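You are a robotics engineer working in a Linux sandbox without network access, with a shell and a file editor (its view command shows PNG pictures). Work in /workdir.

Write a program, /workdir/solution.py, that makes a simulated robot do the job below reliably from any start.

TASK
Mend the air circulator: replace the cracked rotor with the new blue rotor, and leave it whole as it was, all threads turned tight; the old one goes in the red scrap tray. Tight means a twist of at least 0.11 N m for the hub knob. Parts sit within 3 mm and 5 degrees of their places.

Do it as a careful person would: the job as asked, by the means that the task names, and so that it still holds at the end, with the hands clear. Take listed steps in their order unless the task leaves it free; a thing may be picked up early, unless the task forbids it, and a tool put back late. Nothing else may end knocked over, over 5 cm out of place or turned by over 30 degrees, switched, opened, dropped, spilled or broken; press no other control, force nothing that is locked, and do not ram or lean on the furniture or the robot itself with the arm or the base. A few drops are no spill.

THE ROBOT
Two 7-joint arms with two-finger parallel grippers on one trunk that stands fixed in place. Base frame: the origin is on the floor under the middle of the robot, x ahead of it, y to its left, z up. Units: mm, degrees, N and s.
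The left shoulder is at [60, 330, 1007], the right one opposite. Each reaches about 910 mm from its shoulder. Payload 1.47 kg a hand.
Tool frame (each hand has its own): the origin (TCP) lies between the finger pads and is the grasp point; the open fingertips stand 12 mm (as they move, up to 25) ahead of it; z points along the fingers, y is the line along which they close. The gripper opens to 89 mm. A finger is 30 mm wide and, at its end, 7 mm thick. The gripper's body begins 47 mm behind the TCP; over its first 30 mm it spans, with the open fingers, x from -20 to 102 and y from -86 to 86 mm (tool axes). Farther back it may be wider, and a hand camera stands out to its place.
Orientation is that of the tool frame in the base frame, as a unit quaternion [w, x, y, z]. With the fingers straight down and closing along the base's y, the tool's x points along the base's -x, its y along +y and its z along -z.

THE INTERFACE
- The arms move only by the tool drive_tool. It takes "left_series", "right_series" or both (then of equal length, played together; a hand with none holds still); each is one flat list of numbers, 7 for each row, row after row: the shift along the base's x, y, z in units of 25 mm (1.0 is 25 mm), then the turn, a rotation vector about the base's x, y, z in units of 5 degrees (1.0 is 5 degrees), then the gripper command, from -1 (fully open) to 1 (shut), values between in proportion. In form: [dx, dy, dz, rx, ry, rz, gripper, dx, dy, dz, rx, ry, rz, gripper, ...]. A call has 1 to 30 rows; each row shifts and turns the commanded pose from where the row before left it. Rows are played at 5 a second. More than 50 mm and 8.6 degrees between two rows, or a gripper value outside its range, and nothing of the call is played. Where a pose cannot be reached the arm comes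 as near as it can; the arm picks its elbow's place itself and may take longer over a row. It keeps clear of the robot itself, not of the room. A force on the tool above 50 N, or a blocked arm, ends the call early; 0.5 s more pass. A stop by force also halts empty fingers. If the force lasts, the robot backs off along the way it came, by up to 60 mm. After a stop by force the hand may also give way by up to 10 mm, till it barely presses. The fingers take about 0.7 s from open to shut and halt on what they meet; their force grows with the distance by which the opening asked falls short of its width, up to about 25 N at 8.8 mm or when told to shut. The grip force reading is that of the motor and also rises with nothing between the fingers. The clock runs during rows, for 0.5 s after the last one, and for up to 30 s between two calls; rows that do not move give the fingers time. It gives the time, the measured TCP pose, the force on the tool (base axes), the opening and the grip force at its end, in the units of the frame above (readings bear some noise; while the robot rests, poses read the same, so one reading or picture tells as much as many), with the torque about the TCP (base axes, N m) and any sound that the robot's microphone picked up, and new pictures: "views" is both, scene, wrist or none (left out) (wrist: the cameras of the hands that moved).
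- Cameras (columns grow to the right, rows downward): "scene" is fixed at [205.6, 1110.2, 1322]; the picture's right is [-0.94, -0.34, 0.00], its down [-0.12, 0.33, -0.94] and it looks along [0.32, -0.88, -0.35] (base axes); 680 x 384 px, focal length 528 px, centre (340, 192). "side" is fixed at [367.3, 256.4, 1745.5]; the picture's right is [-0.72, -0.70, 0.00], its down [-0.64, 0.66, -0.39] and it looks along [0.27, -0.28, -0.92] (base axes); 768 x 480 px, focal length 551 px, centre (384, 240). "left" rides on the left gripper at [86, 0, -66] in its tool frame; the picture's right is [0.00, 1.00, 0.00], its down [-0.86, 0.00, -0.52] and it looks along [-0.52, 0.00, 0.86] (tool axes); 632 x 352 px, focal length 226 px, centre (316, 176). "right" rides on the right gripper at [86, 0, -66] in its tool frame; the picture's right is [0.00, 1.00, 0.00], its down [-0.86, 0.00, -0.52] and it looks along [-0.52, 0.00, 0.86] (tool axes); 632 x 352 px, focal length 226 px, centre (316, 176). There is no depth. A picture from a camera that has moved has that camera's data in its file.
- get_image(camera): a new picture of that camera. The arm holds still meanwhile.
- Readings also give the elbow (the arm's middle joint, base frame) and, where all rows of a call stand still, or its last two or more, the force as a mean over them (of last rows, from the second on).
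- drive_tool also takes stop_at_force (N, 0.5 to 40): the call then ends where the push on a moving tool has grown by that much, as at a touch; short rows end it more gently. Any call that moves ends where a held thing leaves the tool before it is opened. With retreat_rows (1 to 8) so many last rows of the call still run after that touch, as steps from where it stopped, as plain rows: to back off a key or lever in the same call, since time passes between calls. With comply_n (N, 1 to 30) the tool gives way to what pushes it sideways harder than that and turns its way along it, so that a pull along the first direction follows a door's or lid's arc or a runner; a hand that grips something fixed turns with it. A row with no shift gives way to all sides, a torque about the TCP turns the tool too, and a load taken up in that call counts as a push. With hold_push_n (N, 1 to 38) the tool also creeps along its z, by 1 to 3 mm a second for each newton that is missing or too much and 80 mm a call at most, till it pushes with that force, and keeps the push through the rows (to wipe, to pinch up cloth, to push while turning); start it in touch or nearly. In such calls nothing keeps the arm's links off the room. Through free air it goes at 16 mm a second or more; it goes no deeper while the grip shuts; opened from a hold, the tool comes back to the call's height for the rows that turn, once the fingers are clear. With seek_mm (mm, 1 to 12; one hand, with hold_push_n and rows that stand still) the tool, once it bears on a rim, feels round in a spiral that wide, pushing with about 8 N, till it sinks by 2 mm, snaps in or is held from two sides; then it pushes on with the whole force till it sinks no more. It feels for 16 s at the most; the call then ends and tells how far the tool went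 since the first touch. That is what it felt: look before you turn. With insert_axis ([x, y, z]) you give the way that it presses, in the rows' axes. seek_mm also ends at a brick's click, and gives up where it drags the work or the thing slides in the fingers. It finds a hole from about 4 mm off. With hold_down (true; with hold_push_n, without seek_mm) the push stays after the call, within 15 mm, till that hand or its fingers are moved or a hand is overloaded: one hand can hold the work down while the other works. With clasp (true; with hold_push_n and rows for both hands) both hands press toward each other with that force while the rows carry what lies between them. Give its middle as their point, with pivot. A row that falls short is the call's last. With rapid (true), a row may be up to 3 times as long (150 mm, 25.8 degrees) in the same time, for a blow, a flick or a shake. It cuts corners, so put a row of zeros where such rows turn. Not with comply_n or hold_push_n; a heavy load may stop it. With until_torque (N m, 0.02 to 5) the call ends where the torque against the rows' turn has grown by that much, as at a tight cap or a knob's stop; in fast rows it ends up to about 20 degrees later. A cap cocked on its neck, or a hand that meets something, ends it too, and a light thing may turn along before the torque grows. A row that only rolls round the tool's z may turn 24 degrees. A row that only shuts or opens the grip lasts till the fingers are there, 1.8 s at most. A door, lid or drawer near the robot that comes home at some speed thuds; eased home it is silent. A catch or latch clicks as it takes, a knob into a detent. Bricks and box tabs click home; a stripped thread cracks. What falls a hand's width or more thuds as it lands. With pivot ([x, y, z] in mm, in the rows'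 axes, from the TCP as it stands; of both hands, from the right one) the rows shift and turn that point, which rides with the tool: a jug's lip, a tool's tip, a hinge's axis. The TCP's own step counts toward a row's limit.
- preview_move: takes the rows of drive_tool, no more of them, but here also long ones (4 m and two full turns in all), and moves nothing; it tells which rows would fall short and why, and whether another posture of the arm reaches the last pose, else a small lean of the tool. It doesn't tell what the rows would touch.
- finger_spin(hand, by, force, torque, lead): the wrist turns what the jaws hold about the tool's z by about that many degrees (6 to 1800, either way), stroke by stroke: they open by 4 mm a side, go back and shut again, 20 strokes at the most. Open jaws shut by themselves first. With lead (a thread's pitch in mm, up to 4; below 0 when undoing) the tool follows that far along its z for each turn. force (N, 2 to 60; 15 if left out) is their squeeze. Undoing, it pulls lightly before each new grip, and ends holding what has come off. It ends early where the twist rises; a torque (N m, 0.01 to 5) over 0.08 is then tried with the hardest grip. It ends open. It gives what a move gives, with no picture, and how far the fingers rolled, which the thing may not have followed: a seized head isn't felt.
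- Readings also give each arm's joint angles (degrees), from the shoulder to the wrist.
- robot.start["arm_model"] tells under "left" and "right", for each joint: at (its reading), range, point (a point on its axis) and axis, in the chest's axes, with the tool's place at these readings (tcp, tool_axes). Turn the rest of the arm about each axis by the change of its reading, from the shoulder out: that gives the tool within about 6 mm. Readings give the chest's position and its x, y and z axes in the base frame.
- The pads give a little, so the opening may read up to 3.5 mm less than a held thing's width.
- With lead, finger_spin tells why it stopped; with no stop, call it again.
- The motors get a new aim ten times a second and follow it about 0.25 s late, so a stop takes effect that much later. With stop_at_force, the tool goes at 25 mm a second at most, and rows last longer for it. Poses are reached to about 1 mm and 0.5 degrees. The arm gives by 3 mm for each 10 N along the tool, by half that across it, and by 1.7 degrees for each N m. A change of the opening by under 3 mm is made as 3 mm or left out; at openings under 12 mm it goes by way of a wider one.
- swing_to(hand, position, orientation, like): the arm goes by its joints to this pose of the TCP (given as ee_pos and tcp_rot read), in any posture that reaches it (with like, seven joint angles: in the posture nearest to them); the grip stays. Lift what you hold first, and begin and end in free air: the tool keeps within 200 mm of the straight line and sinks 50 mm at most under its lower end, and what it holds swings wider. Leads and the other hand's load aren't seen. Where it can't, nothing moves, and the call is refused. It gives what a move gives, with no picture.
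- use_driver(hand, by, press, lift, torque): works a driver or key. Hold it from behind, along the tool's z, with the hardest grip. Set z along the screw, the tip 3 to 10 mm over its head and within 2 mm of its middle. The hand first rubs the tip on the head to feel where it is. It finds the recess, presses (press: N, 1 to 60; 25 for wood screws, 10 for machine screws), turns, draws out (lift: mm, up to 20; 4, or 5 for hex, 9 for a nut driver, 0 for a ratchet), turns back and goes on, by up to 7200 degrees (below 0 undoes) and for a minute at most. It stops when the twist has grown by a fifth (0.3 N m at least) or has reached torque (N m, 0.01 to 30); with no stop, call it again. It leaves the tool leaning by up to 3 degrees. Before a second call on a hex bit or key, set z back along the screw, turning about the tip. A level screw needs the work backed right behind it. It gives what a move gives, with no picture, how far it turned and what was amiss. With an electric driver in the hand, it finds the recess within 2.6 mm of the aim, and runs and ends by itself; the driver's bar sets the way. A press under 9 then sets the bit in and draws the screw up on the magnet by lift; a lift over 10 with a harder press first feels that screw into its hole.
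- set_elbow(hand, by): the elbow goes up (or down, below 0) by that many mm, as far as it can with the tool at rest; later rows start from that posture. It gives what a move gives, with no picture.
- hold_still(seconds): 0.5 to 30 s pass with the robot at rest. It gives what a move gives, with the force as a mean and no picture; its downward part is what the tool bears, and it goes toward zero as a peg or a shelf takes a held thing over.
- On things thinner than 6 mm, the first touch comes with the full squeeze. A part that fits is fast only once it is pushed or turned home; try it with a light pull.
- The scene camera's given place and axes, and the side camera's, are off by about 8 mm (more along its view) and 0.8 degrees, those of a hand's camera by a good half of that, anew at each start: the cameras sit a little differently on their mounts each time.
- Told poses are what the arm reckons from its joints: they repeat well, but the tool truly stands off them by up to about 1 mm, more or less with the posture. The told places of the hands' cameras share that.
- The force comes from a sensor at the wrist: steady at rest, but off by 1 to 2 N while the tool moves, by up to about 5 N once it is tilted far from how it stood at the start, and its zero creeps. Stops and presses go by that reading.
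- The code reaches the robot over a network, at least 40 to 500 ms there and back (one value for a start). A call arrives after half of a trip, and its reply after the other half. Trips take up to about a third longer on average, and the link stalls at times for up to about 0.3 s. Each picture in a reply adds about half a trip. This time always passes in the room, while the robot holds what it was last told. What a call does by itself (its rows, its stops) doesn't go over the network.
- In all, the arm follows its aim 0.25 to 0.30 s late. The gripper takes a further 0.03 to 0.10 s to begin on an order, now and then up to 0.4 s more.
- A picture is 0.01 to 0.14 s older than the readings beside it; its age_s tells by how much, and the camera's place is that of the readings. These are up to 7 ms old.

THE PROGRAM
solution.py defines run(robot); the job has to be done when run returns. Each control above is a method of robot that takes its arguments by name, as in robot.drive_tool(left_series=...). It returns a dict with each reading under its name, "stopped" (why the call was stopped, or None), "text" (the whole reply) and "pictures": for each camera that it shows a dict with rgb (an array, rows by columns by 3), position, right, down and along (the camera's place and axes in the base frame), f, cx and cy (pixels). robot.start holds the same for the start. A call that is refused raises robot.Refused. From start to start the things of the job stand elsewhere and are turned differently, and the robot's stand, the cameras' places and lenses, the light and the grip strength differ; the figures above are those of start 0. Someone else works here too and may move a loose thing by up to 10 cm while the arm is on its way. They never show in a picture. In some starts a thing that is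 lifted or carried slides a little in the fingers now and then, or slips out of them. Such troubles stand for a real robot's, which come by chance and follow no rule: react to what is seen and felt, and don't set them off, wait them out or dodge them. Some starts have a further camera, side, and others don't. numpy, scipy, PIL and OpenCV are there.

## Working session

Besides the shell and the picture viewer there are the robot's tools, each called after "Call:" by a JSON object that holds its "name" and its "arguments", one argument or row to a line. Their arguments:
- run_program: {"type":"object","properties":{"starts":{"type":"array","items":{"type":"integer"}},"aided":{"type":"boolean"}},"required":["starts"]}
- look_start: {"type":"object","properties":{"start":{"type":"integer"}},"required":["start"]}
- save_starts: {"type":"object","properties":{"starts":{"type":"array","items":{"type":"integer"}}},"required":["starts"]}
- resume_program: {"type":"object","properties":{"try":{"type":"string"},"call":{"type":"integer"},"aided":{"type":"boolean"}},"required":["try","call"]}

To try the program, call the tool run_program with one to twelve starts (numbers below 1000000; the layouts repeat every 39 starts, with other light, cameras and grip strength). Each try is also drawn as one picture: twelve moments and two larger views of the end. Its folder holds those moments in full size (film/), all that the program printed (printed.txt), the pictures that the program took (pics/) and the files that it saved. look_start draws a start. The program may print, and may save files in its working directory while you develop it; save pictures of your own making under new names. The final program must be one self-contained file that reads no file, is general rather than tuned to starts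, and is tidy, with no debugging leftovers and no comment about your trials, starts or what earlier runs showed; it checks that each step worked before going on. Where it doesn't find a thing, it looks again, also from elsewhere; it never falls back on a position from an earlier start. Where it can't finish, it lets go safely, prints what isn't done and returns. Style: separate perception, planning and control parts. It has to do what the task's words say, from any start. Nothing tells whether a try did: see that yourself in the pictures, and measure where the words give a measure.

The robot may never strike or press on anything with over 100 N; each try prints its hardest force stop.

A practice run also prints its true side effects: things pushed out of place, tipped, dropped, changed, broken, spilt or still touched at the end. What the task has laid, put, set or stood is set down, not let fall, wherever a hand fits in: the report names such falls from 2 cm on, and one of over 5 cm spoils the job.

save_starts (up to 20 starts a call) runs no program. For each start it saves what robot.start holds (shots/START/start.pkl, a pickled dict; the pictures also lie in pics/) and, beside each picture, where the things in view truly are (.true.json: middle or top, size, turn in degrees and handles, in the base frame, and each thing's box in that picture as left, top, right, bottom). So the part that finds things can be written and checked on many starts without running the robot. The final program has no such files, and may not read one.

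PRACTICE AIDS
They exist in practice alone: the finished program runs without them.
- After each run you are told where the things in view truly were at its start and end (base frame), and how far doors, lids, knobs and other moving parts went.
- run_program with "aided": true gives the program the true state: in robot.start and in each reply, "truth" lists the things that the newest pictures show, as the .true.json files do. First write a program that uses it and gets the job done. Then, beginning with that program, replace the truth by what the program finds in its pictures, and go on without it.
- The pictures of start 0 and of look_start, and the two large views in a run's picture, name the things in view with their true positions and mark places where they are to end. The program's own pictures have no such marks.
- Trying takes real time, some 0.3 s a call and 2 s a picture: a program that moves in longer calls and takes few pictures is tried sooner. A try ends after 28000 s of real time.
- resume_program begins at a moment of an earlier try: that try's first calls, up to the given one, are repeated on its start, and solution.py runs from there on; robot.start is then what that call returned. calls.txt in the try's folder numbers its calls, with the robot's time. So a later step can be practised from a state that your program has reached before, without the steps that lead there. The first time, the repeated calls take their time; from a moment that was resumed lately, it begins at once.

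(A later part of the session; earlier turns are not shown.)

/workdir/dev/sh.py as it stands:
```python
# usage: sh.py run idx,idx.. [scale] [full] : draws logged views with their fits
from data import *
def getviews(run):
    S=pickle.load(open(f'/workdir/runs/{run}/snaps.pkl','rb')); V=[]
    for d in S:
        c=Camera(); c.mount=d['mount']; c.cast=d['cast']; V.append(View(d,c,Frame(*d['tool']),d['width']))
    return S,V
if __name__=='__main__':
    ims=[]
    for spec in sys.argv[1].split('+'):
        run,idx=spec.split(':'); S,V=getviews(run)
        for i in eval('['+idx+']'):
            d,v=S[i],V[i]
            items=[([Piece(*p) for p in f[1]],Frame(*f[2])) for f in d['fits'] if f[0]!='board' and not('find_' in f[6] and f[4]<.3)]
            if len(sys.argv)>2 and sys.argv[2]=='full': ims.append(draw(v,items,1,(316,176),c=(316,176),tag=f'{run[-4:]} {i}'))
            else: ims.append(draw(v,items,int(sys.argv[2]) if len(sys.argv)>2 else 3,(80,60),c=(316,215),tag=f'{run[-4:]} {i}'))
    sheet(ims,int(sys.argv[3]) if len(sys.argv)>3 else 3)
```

```bash
cd /workdir; cat dev/src/b_see.py | head -420
```

```text
# ======================================================================================
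# Perception: pictures and colours
# ======================================================================================

BOARD_TINT = vec(0.19, 0.16)   # log(G / R) and log(B / G) of the board in white light


def ramp(value, zero, one):
    return np.clip((value - zero) / (one - zero), 0, 1)


# How much a pixel is of each colour, from log(G / R), log(B / G) and the log of its
# brightness against the board.
COLOURS = {
    "board": lambda a, b, v: ramp(b, -0.12, 0.04) * ramp(a, 0.55, 0.4) * ramp(a, -0.3, -0.1),
    "teal": lambda a, b, v: ramp(a, 0.15, 0.42) * ramp(b, 0.13, 0.03),
    "blue": lambda a, b, v: np.maximum(ramp(a, 0.28, 0.48) * ramp(b, 0.04, 0.12) * ramp(v, -0.1, 0.2),
                                       ramp(v, 0.5, 0.8) * ramp(b, 0.0, 0.05)),
    "tan": lambda a, b, v: ramp(b, -0.12, -0.3) * ramp(a, -0.3, -0.2),
    "wood": lambda a, b, v: ramp(b, -0.1, -0.3) * ramp(a, -0.7, -0.55),
    "red": lambda a, b, v: ramp(a, -0.35, -0.6) * ramp(b, -0.35, -0.25),
    "white": lambda a, b, v: ramp(v, 0.25, 0.65) * ramp(abs(b + 0.05), 0.25, 0.15)
    * ramp(abs(a), 0.3, 0.18),
    "black": lambda a, b, v: ramp(a + b, 0.27, 0.1) * ramp(a + b, -0.55, -0.35) * ramp(v, 0.55, 0.3),
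    "shiny teal": lambda a, b, v: ramp(a - b, 0.12, 0.42) * ramp(a, 0.05, 0.15),
}


class Camera:
    """What is known about a hand camera: how it sits on its mount, and its colour cast."""

    def __init__(self):
        self.mount = np.zeros(6)
        self.cast = np.zeros(2)
        self.calibrated = False


class View:
    """A picture of a hand camera."""

    def __init__(self, picture, camera, tool, opening):
        self.camera, self.tool = camera, tool
        self.rgb = cv2.GaussianBlur(picture["rgb"].astype(np.float32), (0, 0), 0.6)
        self.logs = np.log(self.rgb + 2)
        axes = np.array([picture[name] for name in ("right", "down", "along")]).T
        self.told = Frame(np.array(picture["position"], float),
                          Rotation.from_matrix(axes).as_matrix())
        self.focal, self.centre = picture["f"], vec(picture["cx"], picture["cy"]) - 0.5
        self.maps = {}
        self.clear = np.ones(self.rgb.shape[:2], np.float32)
        self.clear[:3] = self.clear[-20:] = self.clear[:, :3] = self.clear[:, -3:] = 0
        for corners in box_corners(*hand_boxes(opening)[:2])[:10]:
            self.cover(tool.point(corners))

    def cover(self, points):
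        """Leave out the part of the picture that a thing with these points hides."""
        hull = cv2.convexHull(self.project(points).astype(np.float32))
        hull = np.clip(hull, -2000, 2000).astype(np.int32)
        cv2.fillConvexPoly(self.clear, hull, 0)
        cv2.polylines(self.clear, [hull], True, 0, 5)

    def eye(self, mount=None):
        mount = self.camera.mount if mount is None else mount
        return self.told.carry(Frame(mount[:3], rotation(mount[3:])))

    def project(self, points, mount=None):
        local = self.eye(mount).local(points)
        return self.centre + self.focal * local[..., :2] / np.maximum(local[..., 2:], 1.0)

    def hit(self, pixel, height):
        """The point at this height that is seen at this pixel."""
        eye = self.eye()
        ray = eye.axes @ np.append((pixel - self.centre) / self.focal, 1)
        return eye.p + ray * (height - eye.p[2]) / ray[2]

    def tints(self):
        return np.diff(self.logs, axis=2) - self.camera.cast.astype(np.float32)

    def colour(self, name):
        if "logs" not in self.maps:
            tints, green = self.tints(), self.logs[..., 1]
            board = green[(norm(tints - BOARD_TINT) < 0.13) & (self.clear > 0)]
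            usual = np.log(78.0)
            level = np.clip(np.median(board), usual - 0.5, usual + 0.5) if board.size > 3000 else usual
            self.maps["logs"] = tints[..., 0], tints[..., 1], green - level
        if name not in self.maps:
            self.maps[name] = COLOURS[name](*self.maps["logs"]).astype(np.float32)
        return self.maps[name]

    def balance(self, board):
        """Take the camera's colour cast from how the board looks in this picture."""
        grid = np.mgrid[-150:151:15, -420:421:15, 0:1].reshape(3, -1).T
        pixels = self.project(board.point(grid))[None]
        tints = sample(np.diff(self.logs, axis=2), pixels)[sample(self.clear, pixels) > 0.99]
        bluer = tints[tints.sum(axis=1) > np.percentile(tints.sum(axis=1), 25)]
        self.camera.cast = np.median(bluer, axis=0) - BOARD_TINT
        self.maps.clear()


def sample(image, pixels):
    """The image at a 2-D array of pixels; 0 outside of it."""
    pixels = np.clip(pixels, -9, 9999).astype(np.float32)
    return cv2.remap(image, pixels[..., 0], pixels[..., 1], cv2.INTER_LINEAR)


# ======================================================================================
# Perception: the outlines of things
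# ======================================================================================

# A convex piece of a thing. Its outline is an edge with `inside` on its inner side and,
# if given, `outside` on its outer side.
Piece = namedtuple("Piece", "points inside outside", defaults=(None,))
Edges = namedtuple("Edges", "view points normals pixels tried")


def round_piece(centre, profile, inside, outside=None):
    rings = [ring(centre + z * UP, r, 96 if r > 40 else 40) for r, z in profile]
    return Piece(np.vstack(rings), inside, outside)


def placed(pieces, frame):
    return [piece._replace(points=frame.point(piece.points)) for piece in pieces]


BLADE = np.array([(24.8, -12.6, 3.9), (38.4, -21.3, 4.2), (49.0, -25.0, 4.5), (60.6, -24.7, 5.0),
                  (68.0, -15.9, 6.7), (71.9, -3.4, 8.8), (71.8, 10.6, 10.9), (67.7, 26.1, 13.4),
                  (59.3, 38.9, 15.9), (46.3, 46.9, 18.0), (38.9, 38.7, 18.0), (22.6, 12.1, 19.1)])


def rotor_pieces(colour):
    return ([round_piece(ORIGIN, [(HUB_RADIUS, 0), (HUB_RADIUS, HUB_HEIGHT - 1.4)], colour),
             round_piece(ORIGIN, [(BORE_RADIUS, HUB_HEIGHT)], None, colour)]
            + [Piece(BLADE @ turned(90 * k).T, colour) for k in range(4)])


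PIECES = {
    "board": [Piece(np.array([(x * BOARD_HALF[0], y * BOARD_HALF[1], 0)
                              for x in (-1, 1) for y in (-1, 1)]), "board", "wood")],
    "tray": [Piece(box_corners(vec(-TRAY_HALF, -TRAY_HALF, 0)[None],
                               vec(TRAY_HALF, TRAY_HALF, TRAY_HEIGHT)[None])[0], "red")],
    "socket": [round_piece(ORIGIN, [(SOCKET_RADIUS, 0), (SOCKET_RADIUS, SOCKET_HEIGHT)], "wood")],
    "sockets": [round_piece(vec(0, SOCKET_SPACING * k, 0), [(SOCKET_RADIUS, 0), (SOCKET_RADIUS, SOCKET_HEIGHT)], "wood")
                for k in (-1, 0, 1)],
    "guard": [round_piece(ORIGIN, [(BOSS_RADIUS, BOSS_FOOT), (BOSS_RADIUS, GUARD_HEIGHT)], "teal"),
              round_piece(ORIGIN, [(RIM_RADIUS, 0), (RIM_RADIUS, RIM_HEIGHT)], "teal")]
    + [round_piece(lug, [(LUG_RADIUS, 0), (LUG_RADIUS, RIM_HEIGHT)], "teal") for lug in LUGS],
    "motor": [round_piece(ORIGIN, [(RIM_RADIUS, 102), (RIM_RADIUS, GUARD_SEAT)], "white")]
    + [round_piece(lug, [(LUG_RADIUS, 96), (LUG_RADIUS, GUARD_SEAT)], "white") for lug in LUGS],
    "peg": [round_piece(ORIGIN, [(PEG_RADIUS, -0.5), (PEG_RADIUS, PEG_HEAD - 0.2)], "black"),
            round_piece(ORIGIN, [(SHANK_RADIUS, -PEG_SHANK), (SHANK_RADIUS, 0)], "black")],
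    "knob": [round_piece(ORIGIN, [(KNOB_RADIUS, 0), (KNOB_RADIUS, 18.5), (11, KNOB_HEIGHT)], "shiny teal")],
    "new rotor": rotor_pieces("blue"),
    "old rotor": rotor_pieces("tan"),
}


def pieces_of(name):
    return PIECES.get(name) or PIECES[kind_of(name)]


def core_of(name):
    """The middle of the piece by which a part is held."""
    return pieces_of(name)[0].points.mean(axis=0)


def fan_pieces(fitted):
    """What shows best of the circulator with these parts on it."""
    if "guard" not in fitted:
        return PIECES["motor"]
    return placed(PIECES["guard"], fitted["guard"]) + [
        piece for name in PEGS if name in fitted for piece in placed(PIECES["peg"][:1], fitted[name])]


def outline(view, piece, frame):
    """Points along a piece's outline: on the thing, in the picture, and the outward normals."""
    pixels = view.project(frame.point(piece.points))
    order = cv2.convexHull(np.clip(pixels, -1e4, 1e4).astype(np.float32), returnPoints=False)[:, 0]
    order = np.append(order, order[0])
    sides = np.diff(pixels[order], axis=0)
    way = np.append(0, np.cumsum(norm(sides)))
    along = np.linspace(0, way[-1], int(np.clip(way[-1] / 2.5, 16, 200)), endpoint=False)
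    side = np.clip(np.searchsorted(way, along, "right") - 1, 0, len(sides) - 1)
    points = np.stack([np.interp(along, way, piece.points[order, k]) for k in range(3)], axis=1)
    normals = sides[side] @ [[0, -1], [1, 0]] / (norm(sides[side])[:, None] + 1e-9)
    pixels = view.project(frame.point(points))
    seen = sample(view.clear, pixels[None])[0] > 0.99
    return points[seen], pixels[seen], normals[seen]


def edge_likeness(view, piece, inner, outer):
    """How well the colours at the inner and outer pixels suit this piece's edge."""
    if piece.inside is None:
        darker = sample(view.logs[..., 1], outer) - sample(view.logs[..., 1], inner)
        return sample(view.colour(piece.outside), outer) * ramp(darker, 0.15, 0.5)
    inside = view.colour(piece.inside)
    outside = (sample(view.colour(piece.outside), outer) if piece.outside
               else 1 - sample(inside, outer))
    return sample(inside, inner) * outside * sample(view.clear, outer)


def best_shift(view, pieces, frame, reach):
    """The shift in the picture, up to `reach` pixels, at which the outlines suit it best."""
    steps = np.arange(-reach, reach + 0.1, 1.0 if reach < 8 else 1.5)
    shifts = np.stack(np.meshgrid(steps, steps), axis=-1).reshape(-1, 1, 2)
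    score = -0.001 * norm(shifts[:, 0])
    for piece in pieces:
        _, pixels, normals = outline(view, piece, frame)
        if len(pixels):
            inner, outer = pixels - 1.5 * normals, pixels + 1.5 * normals
            likeness = edge_likeness(view, piece, inner + shifts, outer + shifts)
            score = score + likeness.sum(axis=1) / np.sqrt(len(pixels))
    return score.max(), shifts[score.argmax(), 0]


def find_edges(view, pieces, frame, span, shift=0.0):
    """Where the picture shows the outlines, within `span` pixels of where they should be."""
    steps = np.arange(-span - 2, span + 2.01, 0.25)
    found, tried = [(np.zeros((0, 3)), np.zeros((0, 2)), np.zeros((0, 2)))], 0
    for piece in pieces:
        points, pixels, normals = outline(view, piece, frame)
        if not len(points):
            continue
        across = (pixels + shift)[:, None] + steps[:, None] * normals[:, None]
        colours = sample(view.rgb, across)
        slope = norm(colours[:, 11:-5] - colours[:, 5:-11])
        likeness = edge_likeness(view, piece, across[:, 1:-15], across[:, 15:-1])
        peak = (slope[:, 1:-1] >= slope[:, :-2]) & (slope[:, 1:-1] > slope[:, 2:])
        strength = peak * slope[:, 1:-1] * likeness[:, 1:-1] * (likeness[:, 1:-1] > 0.2)
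        rows, best = np.arange(len(points)), strength.argmax(axis=1) + 1
        before, at, after = (slope[rows, best + k] for k in (-1, 0, 1))
        offset = steps[best + 8] + 0.125 * (before - after) / np.minimum(before - 2 * at + after, -1e-6)
        good = strength.max(axis=1) > 1 + 0.045 * colours.mean(axis=(1, 2))
        found.append((points[good], normals[good], (pixels + shift + offset[:, None] * normals)[good]))
        tried += len(points)
    return Edges(view, *(np.vstack(part) for part in zip(*found)), tried)


def misfit(edges, frame, mount=None):
    """How many pixels each edge lies off the outline of a thing at `frame`."""
    off = edges.pixels - edges.view.project(frame.point(edges.points), mount)
    return (off * edges.normals).sum(axis=1)


def tamed(misses, scale):
    """Misfits as residuals in which stray edges count little."""
    return np.sign(misses) * scale * np.sqrt(np.log1p((misses / scale) ** 2)) / 0.6


# ======================================================================================
# Perception: fitting and finding things
# ======================================================================================

# `share` is the part of the visible outline that the picture bears out, `count` the
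# number of such edge points.
Fit = namedtuple("Fit", "frame share count")
RESTING = vec(20, 20, 0.6, 0.02, 0.02, 10)
WELL_KNOWN = vec(1.5, 1.5, 1.5, 0.02, 0.02, 0.02)
NARROWING = ((3.5, 1.5), (2.0, 0.7), (1.5, 0.4))


def refine(views, pieces, guess, spread, about=None, shift=0.0):
    """Draw a thing's outlines to the edges near them. Gives a fit for each picture."""
    def misses(change):
        return [misfit(e, guess.nudged(change, about)) for e in edges]

    change = np.zeros(6)
    for span, scale in NARROWING:
        edges = [find_edges(view, pieces, guess.nudged(change, about), span, shift) for view in views]
        change = least_squares(lambda c: np.append(tamed(np.concatenate(misses(c)), scale), c / spread),
                               change, max_nfev=15).x
        shift = 0.0
    counts = [int((abs(miss) < 0.8).sum()) for miss in misses(change)]
    return [Fit(guess.nudged(change, about), count / max(e.tried, 1), count)
            for count, e in zip(counts, edges)]


def fit(view, pieces, guess, reach=4.0, spread=RESTING, about=None):
    """Fit a thing's outlines to a picture. It may be `reach` mm from the guess; `spread`
    tells how freely it shifts along and turns about each axis of `about`."""
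    distance = norm(guess.point(pieces[0].points.mean(axis=0)) - view.eye().p)
    _, shift = best_shift(view, pieces, guess, min(reach * view.focal / distance, 24))
    return refine([view], pieces, guess, spread, about, shift)[0]


def sound(found, share=0.33):
    """Whether the picture bears a fit out."""
    return found.share > share and found.count >= 10


def weight(found):
    return found.share * found.count


def fit_near(view, pieces, guess, reach):
    """Like fit; where that is not convincing, it starts anew from places round the guess."""
    fits = [fit(view, pieces, guess, reach)]
    if reach > 4 and not sound(fits[0], 0.5):
        fits += [fit(view, pieces, guess._replace(p=p), reach) for p in ring(guess.p, reach, 6)]
    return max(fits, key=weight)


def fit_any(view, pieces, guesses, reach):
    """Fit a thing that is near one of these guesses."""
    distance = norm(guesses[0].point(pieces[0].points.mean(axis=0)) - view.eye().p)
    pixels = min(reach * view.focal / distance, 10)
    return fit(view, pieces, max(guesses, key=lambda g: best_shift(view, pieces, g, pixels)[0]), reach)


def fit_held(view, name, held):
    """Fit a part that sits in the hand about as `held` says."""
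    pinch = view.tool.carry(Frame(vec(0, 0, 18), np.eye(3)))
    spread = vec(2, 0.4, 0.4, 0.3, 1.5, 5) if name in LARGE else vec(1, 0.2, 0.4, 0.02, 0.5, 0.02)
    found = fit(view, pieces_of(name), view.tool.carry(held), 4, spread, pinch)
    if name in LARGE:   # it may have slid farther than one fit goes
        found = max(found, fit(view, pieces_of(name), found.frame, 2, 2 * spread, pinch), key=weight)
    return found


def plan_map(view, image, frame, half, step):
    """The image laid on the plane of `frame`, and the points of that plane."""
    grid = np.mgrid[-half[0]:half[0] + 1:step, -half[1]:half[1] + 1:step, 0:1]
    points = frame.point(np.moveaxis(grid[..., 0], 0, -1))
    pixels = view.project(points)
    return sample(image * view.clear, pixels), sample(view.clear, pixels), points


# For a rough search: colour, height, the radii between which it shows, and those of a
# ring that is free of it.
BLOBS = {
    "guard": ("teal", 52, (0, 19), (29, 37)),
    "motor": ("white", 106, (82, 89), (94, 101)),
    "knob": ("teal", 14, (0, 11), (21, 27)),
    "new rotor": ("blue", 14, (0, 66), (78, 88)),
    "old rotor": ("tan", 14, (0, 66), (78, 88)),
    "socket": ("wood", 10, (0, 9), (17, 22)),
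    "tray": ("red", 16, (0, 80), (135, 150)),
}


def blobs(view, kind, area, half, count=3):
    """The likeliest places of a thing that stands on the plane of `area`."""
    colour, height, inner, outer = BLOBS[kind]
    step = 2 if outer[1] < 110 else 4
    area = area._replace(p=area.p + height * UP)
    image, _, points = plan_map(view, view.colour(colour), area, np.add(half, outer[1]), step)
    radius = norm(np.moveaxis(np.mgrid[-outer[1]:outer[1] + 1:step, -outer[1]:outer[1] + 1:step], 0, -1))
    plus, minus = (((low <= radius) & (radius <= high)).astype(np.float32) for low, high in (inner, outer))
    score = cv2.filter2D(image, -1, plus / plus.sum() - minus / minus.sum())
    score[(abs(area.local(points)[..., :2]) > half).any(axis=-1)] = 0
    peaks = np.argwhere((score == ndimage.maximum_filter(score, 21)) & (score > 0.2))
    peaks = sorted(map(tuple, peaks), key=lambda peak: -score[peak])[:count]
    return [points[peak] - height * UP for peak in peaks]


def find_fan(view, fitted, board, yaw):
    """The circulator anywhere on the board, its turn counted nearest to `yaw`."""
    kind, height = ("guard", GUARD_SEAT) if "guard" in fitted else ("motor", 0.0)
    return [fit_any(view, fan_pieces(fitted),
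                    [upright(spot - height * UP, yaw + turn) for turn in range(-60, 60, 4)], 6)
            for spot in blobs(view, kind, board._replace(p=board.p + height * UP), BOARD_HALF)]


def find_loose(view, name, board, yaw):
    """A thing that stands anywhere on the board, its turn counted nearest to `yaw`."""
    period = 90 if name == "tray" else PARTS[kind_of(name)].period or 1
    turns = yaw + np.arange(-period / 2, period / 2, 5)
    return [fit_any(view, pieces_of(name), [upright(spot, turn) for turn in turns], 6)
            for spot in blobs(view, name, board, np.add(BOARD_HALF, 100))]


def find_sockets(views, board):
    """The middle of the row of three peg sockets along the board's edge; or None."""
    spots = [fit(view, PIECES["socket"], upright(spot)) for view in views
             for spot in blobs(view, "socket", board, np.subtract(BOARD_HALF, 14), 6)]
    spots = np.array([spot.frame.p for spot in spots if spot.share > 0.6]).reshape(-1, 3)
    step = SOCKET_SPACING * board.axes[:, 1]
    for middle in spots:
        if all(norm(spots - middle - k * step).min() < 8 for k in (-1, 1)):
            return upright(middle, board.yaw)
    return None


def find_board(views):
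    """The job board, as the large blue oblong on the table; None if there is none."""
    step, best = 8, (0.0, None)
    grid = abs(np.moveaxis(np.mgrid[-200:201:step, -464:465:step], 0, -1)) - BOARD_HALF
    beyond = grid.max(axis=-1)
    plus, minus = ((low < beyond) & (beyond < high) for low, high in ((-45, -6), (6, 30)))
    for height, yaw in itertools.product(range(660, 841, 12), range(-12, 13, 3)):
        area = upright(vec(560, 0, height), yaw)
        maps = [plan_map(view, view.logs[..., 2] - view.logs[..., 0], area, (520, 760), step)
                for view in views]
        blue, seen = (sum(m[k] for m in maps) for k in (0, 1))
        means = []
        for band in (plus, minus):
            band = band.astype(np.float32) / band.sum()
            means.append(cv2.filter2D(blue, -1, band, borderType=cv2.BORDER_CONSTANT)
                         / np.maximum(cv2.filter2D(seen, -1, band, borderType=cv2.BORDER_CONSTANT),
                                      0.6 * len(views)))
        score = means[0] - means[1]
        peak = np.unravel_index(score.argmax(), score.shape)
        if score[peak] > max(best[0], 0.3):
            best = score[peak], upright(maps[0][2][peak], yaw)
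    return best[1]


def calibrate(camera, sightings, things, height_spread):
    """Adjust a camera's mount and the frames of resting things to several pictures.
    `things` are (pieces, frame) pairs, `sightings` (view, index of a thing) pairs.
    Gives the frames and, for each sighting, the share of its outline that fits."""
    views = list({id(view): view for view, _ in sightings}.values())
    spread = np.concatenate([[5, 5, 5, 0.6, 0.6, 0.6, height_spread], np.tile([20, 20, 10], len(things)),
                             np.full(3 * len(views), 0.25)])
    state = np.append(camera.mount, np.zeros(len(spread) - 6))

    def frame_in(state, view, index):
        x, y, yaw = state[7 + 3 * index:][:3]
        sway = 0 if view is None else state[7 + 3 * (len(things) + views.index(view)):][:3]
```

```bash
cd /workdir; sed -n 420,520p dev/src/b_see.py; cat dev/t18.py
```

```text
        sway = 0 if view is None else state[7 + 3 * (len(things) + views.index(view)):][:3]
        return things[index][1].nudged(np.append(vec(x, y, state[6]) + sway, yaw * UP))

    def misses(state):
        return [misfit(e, frame_in(state, *s), state[:6]) for e, s in zip(edges, sightings)]

    for reach, (span, scale) in zip((13, 4, 0, 0), NARROWING[:1] + NARROWING):
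        edges = []
        for view, index in sightings:
            pieces, frame = things[index][0], frame_in(state, view, index)
            edges.append(find_edges(view, pieces, frame, span, best_shift(view, pieces, frame, reach)[1]))
        state = least_squares(lambda s: np.append(tamed(np.concatenate(misses(s)), scale), s / spread),
                              state, x_scale=spread, max_nfev=12).x
        camera.mount = state[:6]
    shares = [(abs(miss) < 0.8).sum() / max(e.tried, 1) for miss, e in zip(misses(state), edges)]
    return [frame_in(state, None, index) for index in range(len(things))], shares


# ======================================================================================
# Perception: parts that have fallen, and may lie any way
# ======================================================================================

GOOD_VIEWS = 3   # a fallen part has to show in so many of the pictures


def body_of(pieces):
    """Points that lie just within the coloured pieces of a part."""
    points = []
    for piece in pieces:
        if piece.inside:
            inward = piece.points.mean(axis=0) - piece.points
            within = piece.points + 2.5 * inward / norm(inward)[:, None]
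            points.append(within[::4 if len(within) > 20 else 1])
    return np.vstack(points)


def agreement(views, images, points):
    """For each row of points, the images' mean at them, over the views in which it is highest."""
    means = [sample(image, view.project(points)).mean(axis=1) for view, image in zip(views, images)]
    return np.sort(means, axis=0)[-GOOD_VIEWS:].mean(axis=0)


def solid_spots(views, colour, radius, near):
    """Points in the air round `near` that the pictures show on a patch of this colour and
    about this radius, the likeliest first."""
    images = []
    for view in views:
        size = radius * view.focal / norm(near - view.eye().p)
        core, surround = (cv2.GaussianBlur(view.colour(colour), (0, 0), k * size) for k in (0.5, 3))
        images.append((core - 0.7 * surround) * view.clear)
    step = 4 if radius < 15 else 7
    grid = near + np.mgrid[-240:241:step, -240:241:step, 9:190:step].reshape(3, -1).T
    score = np.concatenate([agreement(views, images, part[:, None])
                            for part in np.array_split(grid, len(grid) // 30000 + 1)])
    return grid[np.argsort(-score)[:np.count_nonzero(score > 0.2)]]


def match_body(views, colour, body, spots):
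    """Frames that bring a body's points onto its colour in the pictures, the best first.
    The body's origin starts at the spots, turned at random; the better starts climb on."""
    def scores(points, turns):
        return agreement(views, images, points[:, None] + body @ turns.as_matrix().transpose(0, 2, 1))

    chance = np.random.default_rng(0)
    gaps = [ndimage.distance_transform_edt(view.colour(colour) < 0.4) for view in views]
    size, climbers, tries = norm(body).max(), 60, 24
    points = chance.choice(spots, 12000)
    turns = Rotation.from_quat(chance.normal(size=(len(points), 4)))
    for blur in np.geomspace(size / 6, 1.5, 24):
        images = [np.where(view.clear > 0, np.exp(-gap / blur), 0.3).astype(np.float32)
                  for view, gap in zip(views, gaps)]
        if len(points) > climbers:
            best = np.argsort(-scores(points, turns))[:climbers]
            points, turns = points[best], turns[best]
        parents = np.repeat(np.arange(climbers), tries)
        steps = chance.normal(size=(2, len(parents), 3)) * blur * np.tile(np.linspace(0, 1, tries), climbers)[:, None]
        points = points[parents] + 0.6 * steps[0]
        turns = Rotation.from_rotvec(2 * steps[1] / size) * turns[parents]
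        score = scores(points, turns).reshape(climbers, tries)
        best = (np.arange(climbers) * tries + score.argmax(axis=1))[np.argsort(-score.max(axis=1))]
        points, turns = points[best], turns[best]
    return [Frame(point, axes) for point, axes in zip(points, turns.as_matrix())]


def find_fallen(views, name, near, vacant):
    """Fits of a part that lies any way on or over the board round the point `near`.
    `vacant` tells the points at which it can be."""
    pieces, core = pieces_of(name), core_of(name)
    spots = solid_spots(views, pieces[0].inside, PARTS[kind_of(name)].width / 2, near)
    spots, guesses, found = spots[vacant(spots)][:600], [], []
    for frame in match_body(views, pieces[0].inside, body_of(pieces) - core, spots) if len(spots) else ():
        frame = frame._replace(p=frame.point(-core))
        if all(norm(frame.p - other.p) > 8 or frame.relate(other).tilt > 20 for other in guesses):
            guesses += [frame, overturned(name, frame)]
    for frame in guesses[:16]:
        for _ in range(2):
            fits = refine(views, pieces, frame, 10.0)
            frame = fits[0].frame
        fits = sorted(fits, key=weight)[-GOOD_VIEWS:]
        found.append(Fit(frame, np.mean([one.share for one in fits]), sum(one.count for one in fits)))
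    return [one for one in found if vacant(one.frame.point(core))]
# the fallen-part finder on views taken by earlier searches
from sh import *
def test(run,idx,name,near):
    S,V=getviews(run); views=[V[i] for i in idx]; t=time.time()
    fs=sorted(find_fallen(views,name,near,lambda p:np.ones(p.shape[:-1],bool)),key=weight)[::-1]
    tn={'guard':'wire guard','old rotor':'cracked rotor','knob':'hub knob','first peg':'guard peg','new rotor':'new blue rotor'}[name]
    print(run,name,f'{time.time()-t:.0f}s',{(tuple(x['centre']),x['tilt']) for i in idx for x in S[i]['truth'] if x['name']==tn})
    for f in fs[:3]: print('   ',f'{f.share:.2f}/{f.count}',f.frame.point(core_of(name)),round(f.frame.tilt))
    return [draw(v,[(pieces_of(name),fs[0].frame)],2,(100,80)) for v in views[:3]]
def after(run,n=12):
    S=pickle.load(open(f'/workdir/runs/{run}/snaps.pkl','rb')); i=[k for k,d in enumerate(S) if 'search' in d['name']][0]
    return [i,i+4,i+5,i+6,i+7]
ims=[]
for run,name,near in(('030_start47','guard',(698,-252)),('030_start59','guard',(487,-210)),('030_start60','old rotor',(697,-154)),('028_start48','knob',(569,-172))):
    ims+=test(run,after(run),name,vec(*near,742))
sheet(ims,3)
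```

```bash
cd /workdir; sed -n 1,330p dev/src/c_plan.py
```

```text
# ======================================================================================
# Planning: reach
# ======================================================================================

SHOULDERS = {"left": vec(60, 330, 1007), "right": vec(60, -330, 1007)}
UPPER_ARM, FOREARM, FOREARM_BEND, WRIST_BACK, WRIST_ASIDE = 297.7, 351.2, 12.7, 247.0, 76.0
Posture = namedtuple("Posture", "stretch bend roll")


def posture(side, pose):
    """With the elbow up: the span from shoulder to wrist, and the wrist's bend and roll."""
    x, y, z = pose.axes.T
    to_hub = pose.p - WRIST_BACK * z - SHOULDERS[side]
    forearm = to_hub / norm(to_hub)
    for _ in range(5):
        aside = forearm - (forearm @ z) * z
        aside /= norm(aside) + 1e-9
        span = to_hub - WRIST_ASIDE * aside
        stretch = norm(span)
        along = span / stretch
        over = UP - along[2] * along
        cosine = (FOREARM ** 2 + stretch ** 2 - UPPER_ARM ** 2) / (2 * FOREARM * stretch)
        dip = np.arccos(np.clip(cosine, -1, 1)) + np.radians(FOREARM_BEND)
        forearm = np.cos(dip) * along - np.sin(dip) * over / (norm(over) + 1e-9)
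    bend = np.degrees(np.arccos(np.clip(forearm @ z, -1, 1)))
    if aside[:2] @ to_hub[:2] < 0 and bend < 90:
        bend = -bend
    return Posture(stretch, bend, angle_of([aside @ x, -aside @ y]))


def stresses(side, pose):
    """How near a pose is to each of the arm's limits: 0 where it is far, 1 at the limit."""
    stretch, bend, roll = posture(side, pose)
    ends = np.array([pose.p, pose.p - WRIST_BACK * pose.axes[:, 2]])
    to_other = norm((ends - SHOULDERS[side] * [1, -1, 1])[:, :2]).min()
    return np.maximum(vec((stretch - 590) / 54, (300 - stretch) / 110, (45 - bend) / 30,
                          (bend - 115) / 35, (abs(roll) - 125) / 45, (300 - to_other) / 55), 0)


def strain(side, pose):
    """0 for an easy pose, growing toward the arm's limits, infinite beyond them."""
    shares = stresses(side, pose)
    return np.inf if shares.max() > 1 else float(shares @ shares)


def outward(side, point):
    return angle_of(point - SHOULDERS[side])


def unwound(side, pose):
    """The same pose, with its heading counted the way the wrist can turn to it."""
    ahead = outward(side, pose.p - WRIST_BACK * pose.axes[:, 2])
    return pose._replace(heading=wrap(pose.heading, ahead - posture(side, pose).roll))


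# ======================================================================================
# Planning: where things are, and room for the hand
# ======================================================================================

def shell(centre, profile, spacing=5.0):
    """Points on a round thing, from the (radius, height) pairs of its outline."""
    return np.vstack([ring(centre + z * UP, r, max(6, int(2 * np.pi * r / spacing)))
                      for r, z in profile])


def box_shell(half, heights, spacing=8.0):
    edge = np.arange(-half, half, spacing)
    side = np.array([(x, -half, z) for x in edge for z in heights])
    return np.vstack([side @ turned(90 * k).T for k in range(4)])


def lug_shells(heights):
    return [shell(lug, [(LUG_RADIUS, z) for z in heights] + [(6, heights[-1])], 3.0)
            for lug in LUGS]


SHELLS = {
    "motor": np.vstack([box_shell(62, [12], 4.0), shell(ORIGIN, [(4, SHAFT_TOP)]),
                        shell(ORIGIN, [(52, 25), (52, 45), (40, 60), (58, 76), (75, 81), (80, 91)], 8.0),
                        shell(ORIGIN, [(RIM_RADIUS, 101), (RIM_RADIUS, GUARD_SEAT)])]
                       + lug_shells([96, GUARD_SEAT])),
    "guard": np.vstack([shell(ORIGIN, [(RIM_RADIUS, RIM_HEIGHT), (84, 14), (82, 22), (80, 29),
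                                       (70, 33), (55, 37), (40, 41), (BOSS_RADIUS, GUARD_HEIGHT),
                                       (10, GUARD_HEIGHT)])] + lug_shells([RIM_HEIGHT])),
    "rotor": shell(ORIGIN, [(ROTOR_RADIUS, 4), (ROTOR_RADIUS, 18), (55, 18), (38, 18),
                            (HUB_RADIUS, HUB_HEIGHT), (8, HUB_HEIGHT)], 7.0),
    "knob": shell(ORIGIN, [(KNOB_RADIUS, 0), (KNOB_RADIUS, 11), (KNOB_RADIUS, KNOB_HEIGHT),
                           (5, KNOB_HEIGHT)]),
    "peg": shell(ORIGIN, [(SHANK_RADIUS, -PEG_SHANK), (PEG_RADIUS, 0), (PEG_RADIUS, 9),
                          (PEG_RADIUS, PEG_HEAD)], 4.0),
    "socket": shell(ORIGIN, [(SOCKET_RADIUS, 7), (SOCKET_RADIUS, SOCKET_HEIGHT)], 3.0),
    "tray": box_shell(TRAY_HALF, [16, TRAY_HEIGHT]),
}

# Where the parts sit on the circulator. The first lug is the one along its x.
SEATS = {"rotor": upright(ROTOR_SEAT * UP), "knob": upright(KNOB_SEAT * UP),
         "guard": upright(GUARD_SEAT * UP)}
LUG_SEATS = {peg: upright(lug + PEG_SEAT * UP, angle_of(lug)) for peg, lug in zip(PEGS, LUGS)}


class Bench:
    """Where everything is: parts fitted to the circulator, and things on the board."""

    def __init__(self, board, fan):
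        self.board, self.fan = board, fan
        self.fitted = {"old rotor": SEATS["rotor"], "knob": SEATS["knob"], "guard": SEATS["guard"],
                       **LUG_SEATS}
        self.loose = {}
        self.slack = set()    # fitted parts that are not fast yet
        self.astray = set()   # things that may not be where they should be
        self.awry = set()     # parts that have fallen, and are yet to be put down properly

    def frames(self):
        return {"motor": self.fan, **self.loose,
                **{name: self.fan.carry(seat) for name, seat in self.fitted.items()}}

    def on_board(self, frame):
        """The frame stood upright on the board."""
        return upright(vec(*frame.p[:2], self.board.p[2]), frame.yaw)

    def level(self, height):
        """Bring the board and all that stands on it to this height."""
        self.board = self.board._replace(p=vec(*self.board.p[:2], height))
        self.fan = self.on_board(self.fan)
        self.loose = {name: self.on_board(frame) for name, frame in self.loose.items()}

    def put_sockets(self, row):
        for name, step in (("right socket", -1), ("middle socket", 0), ("left socket", 1)):
            self.loose[name] = self.on_board(row.carry(upright(vec(0, SOCKET_SPACING * step, 0))))

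    def remove(self, name):
        self.fitted.pop(name, None)
        self.loose.pop(name, None)
        self.slack.discard(name)
        self.awry.discard(name)

    def settle(self, name, frame):
        """Note where a part was found to lie. It is awry, unless it is still fitted, or is a
        peg in a socket or flat on the board."""
        if name in self.fitted and frame.tilt < 10 and norm(frame.p - self.frames()[name].p) < 4:
            return
        self.remove(name)
        sockets = [seat for seat in self.empty(self.sockets()) if norm(seat.p - frame.p) < 6]
        flat = lying(name, self.on_board(frame).p, foot_heading(frame))
        if name in PEGS and sockets:
            self.loose[name] = sockets[0]
        elif name in PEGS and 70 < frame.tilt < 125 and norm(frame.p - flat.p) < 4:
            self.loose[name] = flat
        else:
            self.loose[name] = frame
            self.awry.add(name)

    def room(self, without=None, reserved=()):
        things = [(name, frame) for name, frame in self.frames().items() if name != without]
        return Room(self.board, things + list(reserved))

    def empty(self, seats):
        """Those of these seats that have no peg in them."""
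        pegs = [frame.p for name, frame in self.frames().items() if name in PEGS]
        return [seat for seat in seats if all(norm(seat.p - peg) > 8 for peg in pegs)]

    def vacant(self, name, points):
        """Which of these points lie within the core of no other part than this one."""
        return np.all([norm(points - frame.point(core_of(other))) > PARTS[kind_of(other)].width / 2 + 3
                       for other, frame in self.frames().items()
                       if other != name and kind_of(other) in PARTS], axis=0)

    def in_tray(self, name):
        return name in self.loose and abs(self.tray_floor().local(self.loose[name].point(core_of(name)))).max() < 25

    def lugs(self):
        return [self.fan.carry(seat) for seat in LUG_SEATS.values()]

    def tray_floor(self):
        return self.loose["tray"].carry(upright(TRAY_FLOOR * UP))

    def sockets(self):
        return [upright(frame.p + SOCKET_HEIGHT * UP) for name, frame in self.loose.items()
                if kind_of(name) == "socket"]


class Room:
    """What the hand has to keep clear of: things, the board, and the leaflet behind it."""

    def __init__(self, board, things):
        self.board = board
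        self.points = np.vstack([frame.point(SHELLS[kind_of(name)]) for name, frame in things])
        self.top = self.points[:, 2].max()

    def gap(self, pose, opening):
        """The least gap round the hand beyond what it wants; below 0 it does not fit."""
        low, high, wanted = hand_boxes(opening)
        axes = pose.axes
        corners = pose.p + box_corners(low, high) @ axes.T
        x, _, z = np.moveaxis(self.board.local(corners), -1, 0)
        leaflet = (BOARD_HALF[0] + 25 - x) * 0.9 + z * 0.42
        gap = (np.minimum(z, leaflet).min(axis=1) - wanted).min()
        local = (self.points - pose.p) @ axes
        local = local[((local > low.min(0) - 30) & (local < high.max(0) + 30)).all(axis=1)]
        if len(local):
            outside = np.maximum(np.maximum(low[:, None] - local, local - high[:, None]), 0)
            gap = min(gap, (norm(outside).min(axis=1) - wanted).min())
        return min(gap, 25.0)

    def gap_round(self, foot, radius, height=np.inf):
        """The least gap round an upright cylinder."""
        offset = self.points - foot
        aside = np.maximum(norm(offset[:, :2]) - radius, 0)
        over = np.maximum(np.maximum(-offset[:, 2], offset[:, 2] - height), 0)
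        return np.hypot(aside, over).min()

    def heights_at(self, foot, radius):
        """How high over `foot` the things are that come this near to the plumb line there."""
        offset = self.points - foot
        return offset[norm(offset[:, :2]) < radius, 2]

    def cruising_height(self, depth=0.0):
        """How high the TCP passes over everything with a load that hangs this deep."""
        return self.top + 18 + max(depth, 32.0)


# ======================================================================================
# Planning: grips, and the ways to and from them
# ======================================================================================

class Way(namedtuple("Way", "cost grip free aside high")):
    """The poses that lead out from a grip: straight up till free, aside, and on high."""

    def shifted(self, by):
        return Way(self.cost, *(pose.shifted(by) for pose in self[1:]))


NO_WAY = Way(np.inf, None, None, None, None)
PITCHES = (0, 8, 14, 20)
PEG_PITCHES = np.array([0, -10, 10, -17, 15, 20, -24, -30, -36, -42])
LYING_PITCH = 60.0


def cheapest(ways):
    return min(ways, key=lambda way: way.cost, default=NO_WAY)


def bounds(name, frame):
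    """The foot, radius and height of an upright cylinder round a part."""
    points = frame.point(SHELLS[kind_of(name)])
    middle = frame.point(PARTS[kind_of(name)].height / 2 * UP)
    low = min(points[:, 2].min(), frame.p[2])
    return vec(*middle[:2], low), norm((points - middle)[:, :2]).max(), points[:, 2].max() - low


def exits(room, grip, foot, radius, height):
    """The shifts by which a freed part may go on: up and backward along the hand, or out
    from under what hangs over it."""
    back = -np.sign(grip.pitch or -1) * bearing(grip.heading)
    shifts = [far * back + up * UP for far, up in ((0, 30), (25, 45), (45, 35), (65, 25))]
    if room.heights_at(foot, radius + 12).max(initial=0) > height + 15:
        tall = room.points[room.points[:, 2] > foot[2] + height + 15].mean(axis=0)
        away = bearing(angle_of(foot - tall))
        shifts += [far * way + 3 * UP for far in (35, 60, 90) for way in (away, back)]
    return shifts


def way_out(side, room, name, frame, grip, rise, limit=np.inf):
    """The best way out for a hand that holds, at `grip`, a part that is at `frame`."""
    grip, opening = unwound(side, grip), PARTS[kind_of(name)].opening
    effort = strain(side, grip)
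    if effort >= limit:
        return NO_WAY
    free = grip.raised(rise)
    snug = min(room.gap(grip.toward(free, share), opening) for share in np.linspace(0, 1, 2 + int(rise / 30)))
    if snug < 0:
        return NO_WAY
    foot, radius, height = bounds(name, frame)
    best = NO_WAY._replace(cost=limit)
    for shift in exits(room, grip, foot, radius, height):
        aside = free.shifted(shift)
        high = aside.at_height(max(room.cruising_height(grip.p[2] - foot[2]), aside.p[2]))
        cost = max(effort, strain(side, aside), strain(side, high)) + norm(shift[:2]) / 100
        cost += max(0, 1 - snug / 2) ** 2
        if cost >= best.cost:
            continue
        path = [free.toward(aside, share) for share in (0.5, 1)]
        path += [aside.toward(high, share) for share in np.linspace(0, 1, 7)[1:-1]]
        gap = min(min(room.gap(pose, opening),
                      room.gap_round(foot + pose.p - grip.p, radius, height) - 5) for pose in path)
        cost += max(0, 1 - gap / 8) ** 2
        if gap >= 0 and cost < best.cost:
            best = Way(cost, grip, free, aside, high)
    return best if best.grip else NO_WAY


def best_way(side, room, name, places, rise):
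    """The best way among (frame of the part, grip) pairs; an easy wrist counts a little."""
    best = NO_WAY
    for frame, grip in sorted(places, key=lambda place: abs(posture(side, place[1]).roll)):
        extra = abs(posture(side, grip).roll) / 900
        way = way_out(side, room, name, frame, grip, rise, best.cost - extra)
        best = cheapest([best, way._replace(cost=way.cost + extra)])
    return best


def least_rise(name, frame):
    """How far the fingers go up from a grip till they are over the part."""
    part = PARTS[kind_of(name)]
    return 26.0 if frame.tilt > 10 else part.height - part.tips + 7


def rise_from(room, name, frame):
    """How far a part must go straight up till it is free of what is beside it."""
    foot, radius, height = bounds(name, frame)
    heights = room.heights_at(foot, radius + 5)
    return max(least_rise(name, frame), heights[heights < height + 15].max(initial=0) + 7)


def grip_on(name, frame, heading, pitch):
    """The pose that holds a part that stands upright. Leaning fingers take it nearer to
    their low corner, and so much higher that this corner stays clear."""
    part, pose = PARTS[kind_of(name)], Pose(frame.p, heading, pitch)
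    lean = np.sin(np.radians(pitch))
    up, ahead = (6.2, 7.0) if name in PEGS else (12.0, 18.0)
    tips = (part.tips + up * abs(lean)) * UP + ahead * lean * bearing(heading)
    return pose.shifted(tips - fingertip(part.width) * pose.axes[:, 2])


def headings_at(room, name, frame):
    """The headings that suit a grip on a part, or on a peg in its seat."""
    if name == "guard":   # the camera between two lugs, so that it sees both
        return frame.yaw + vec(60, 180, 300)
```

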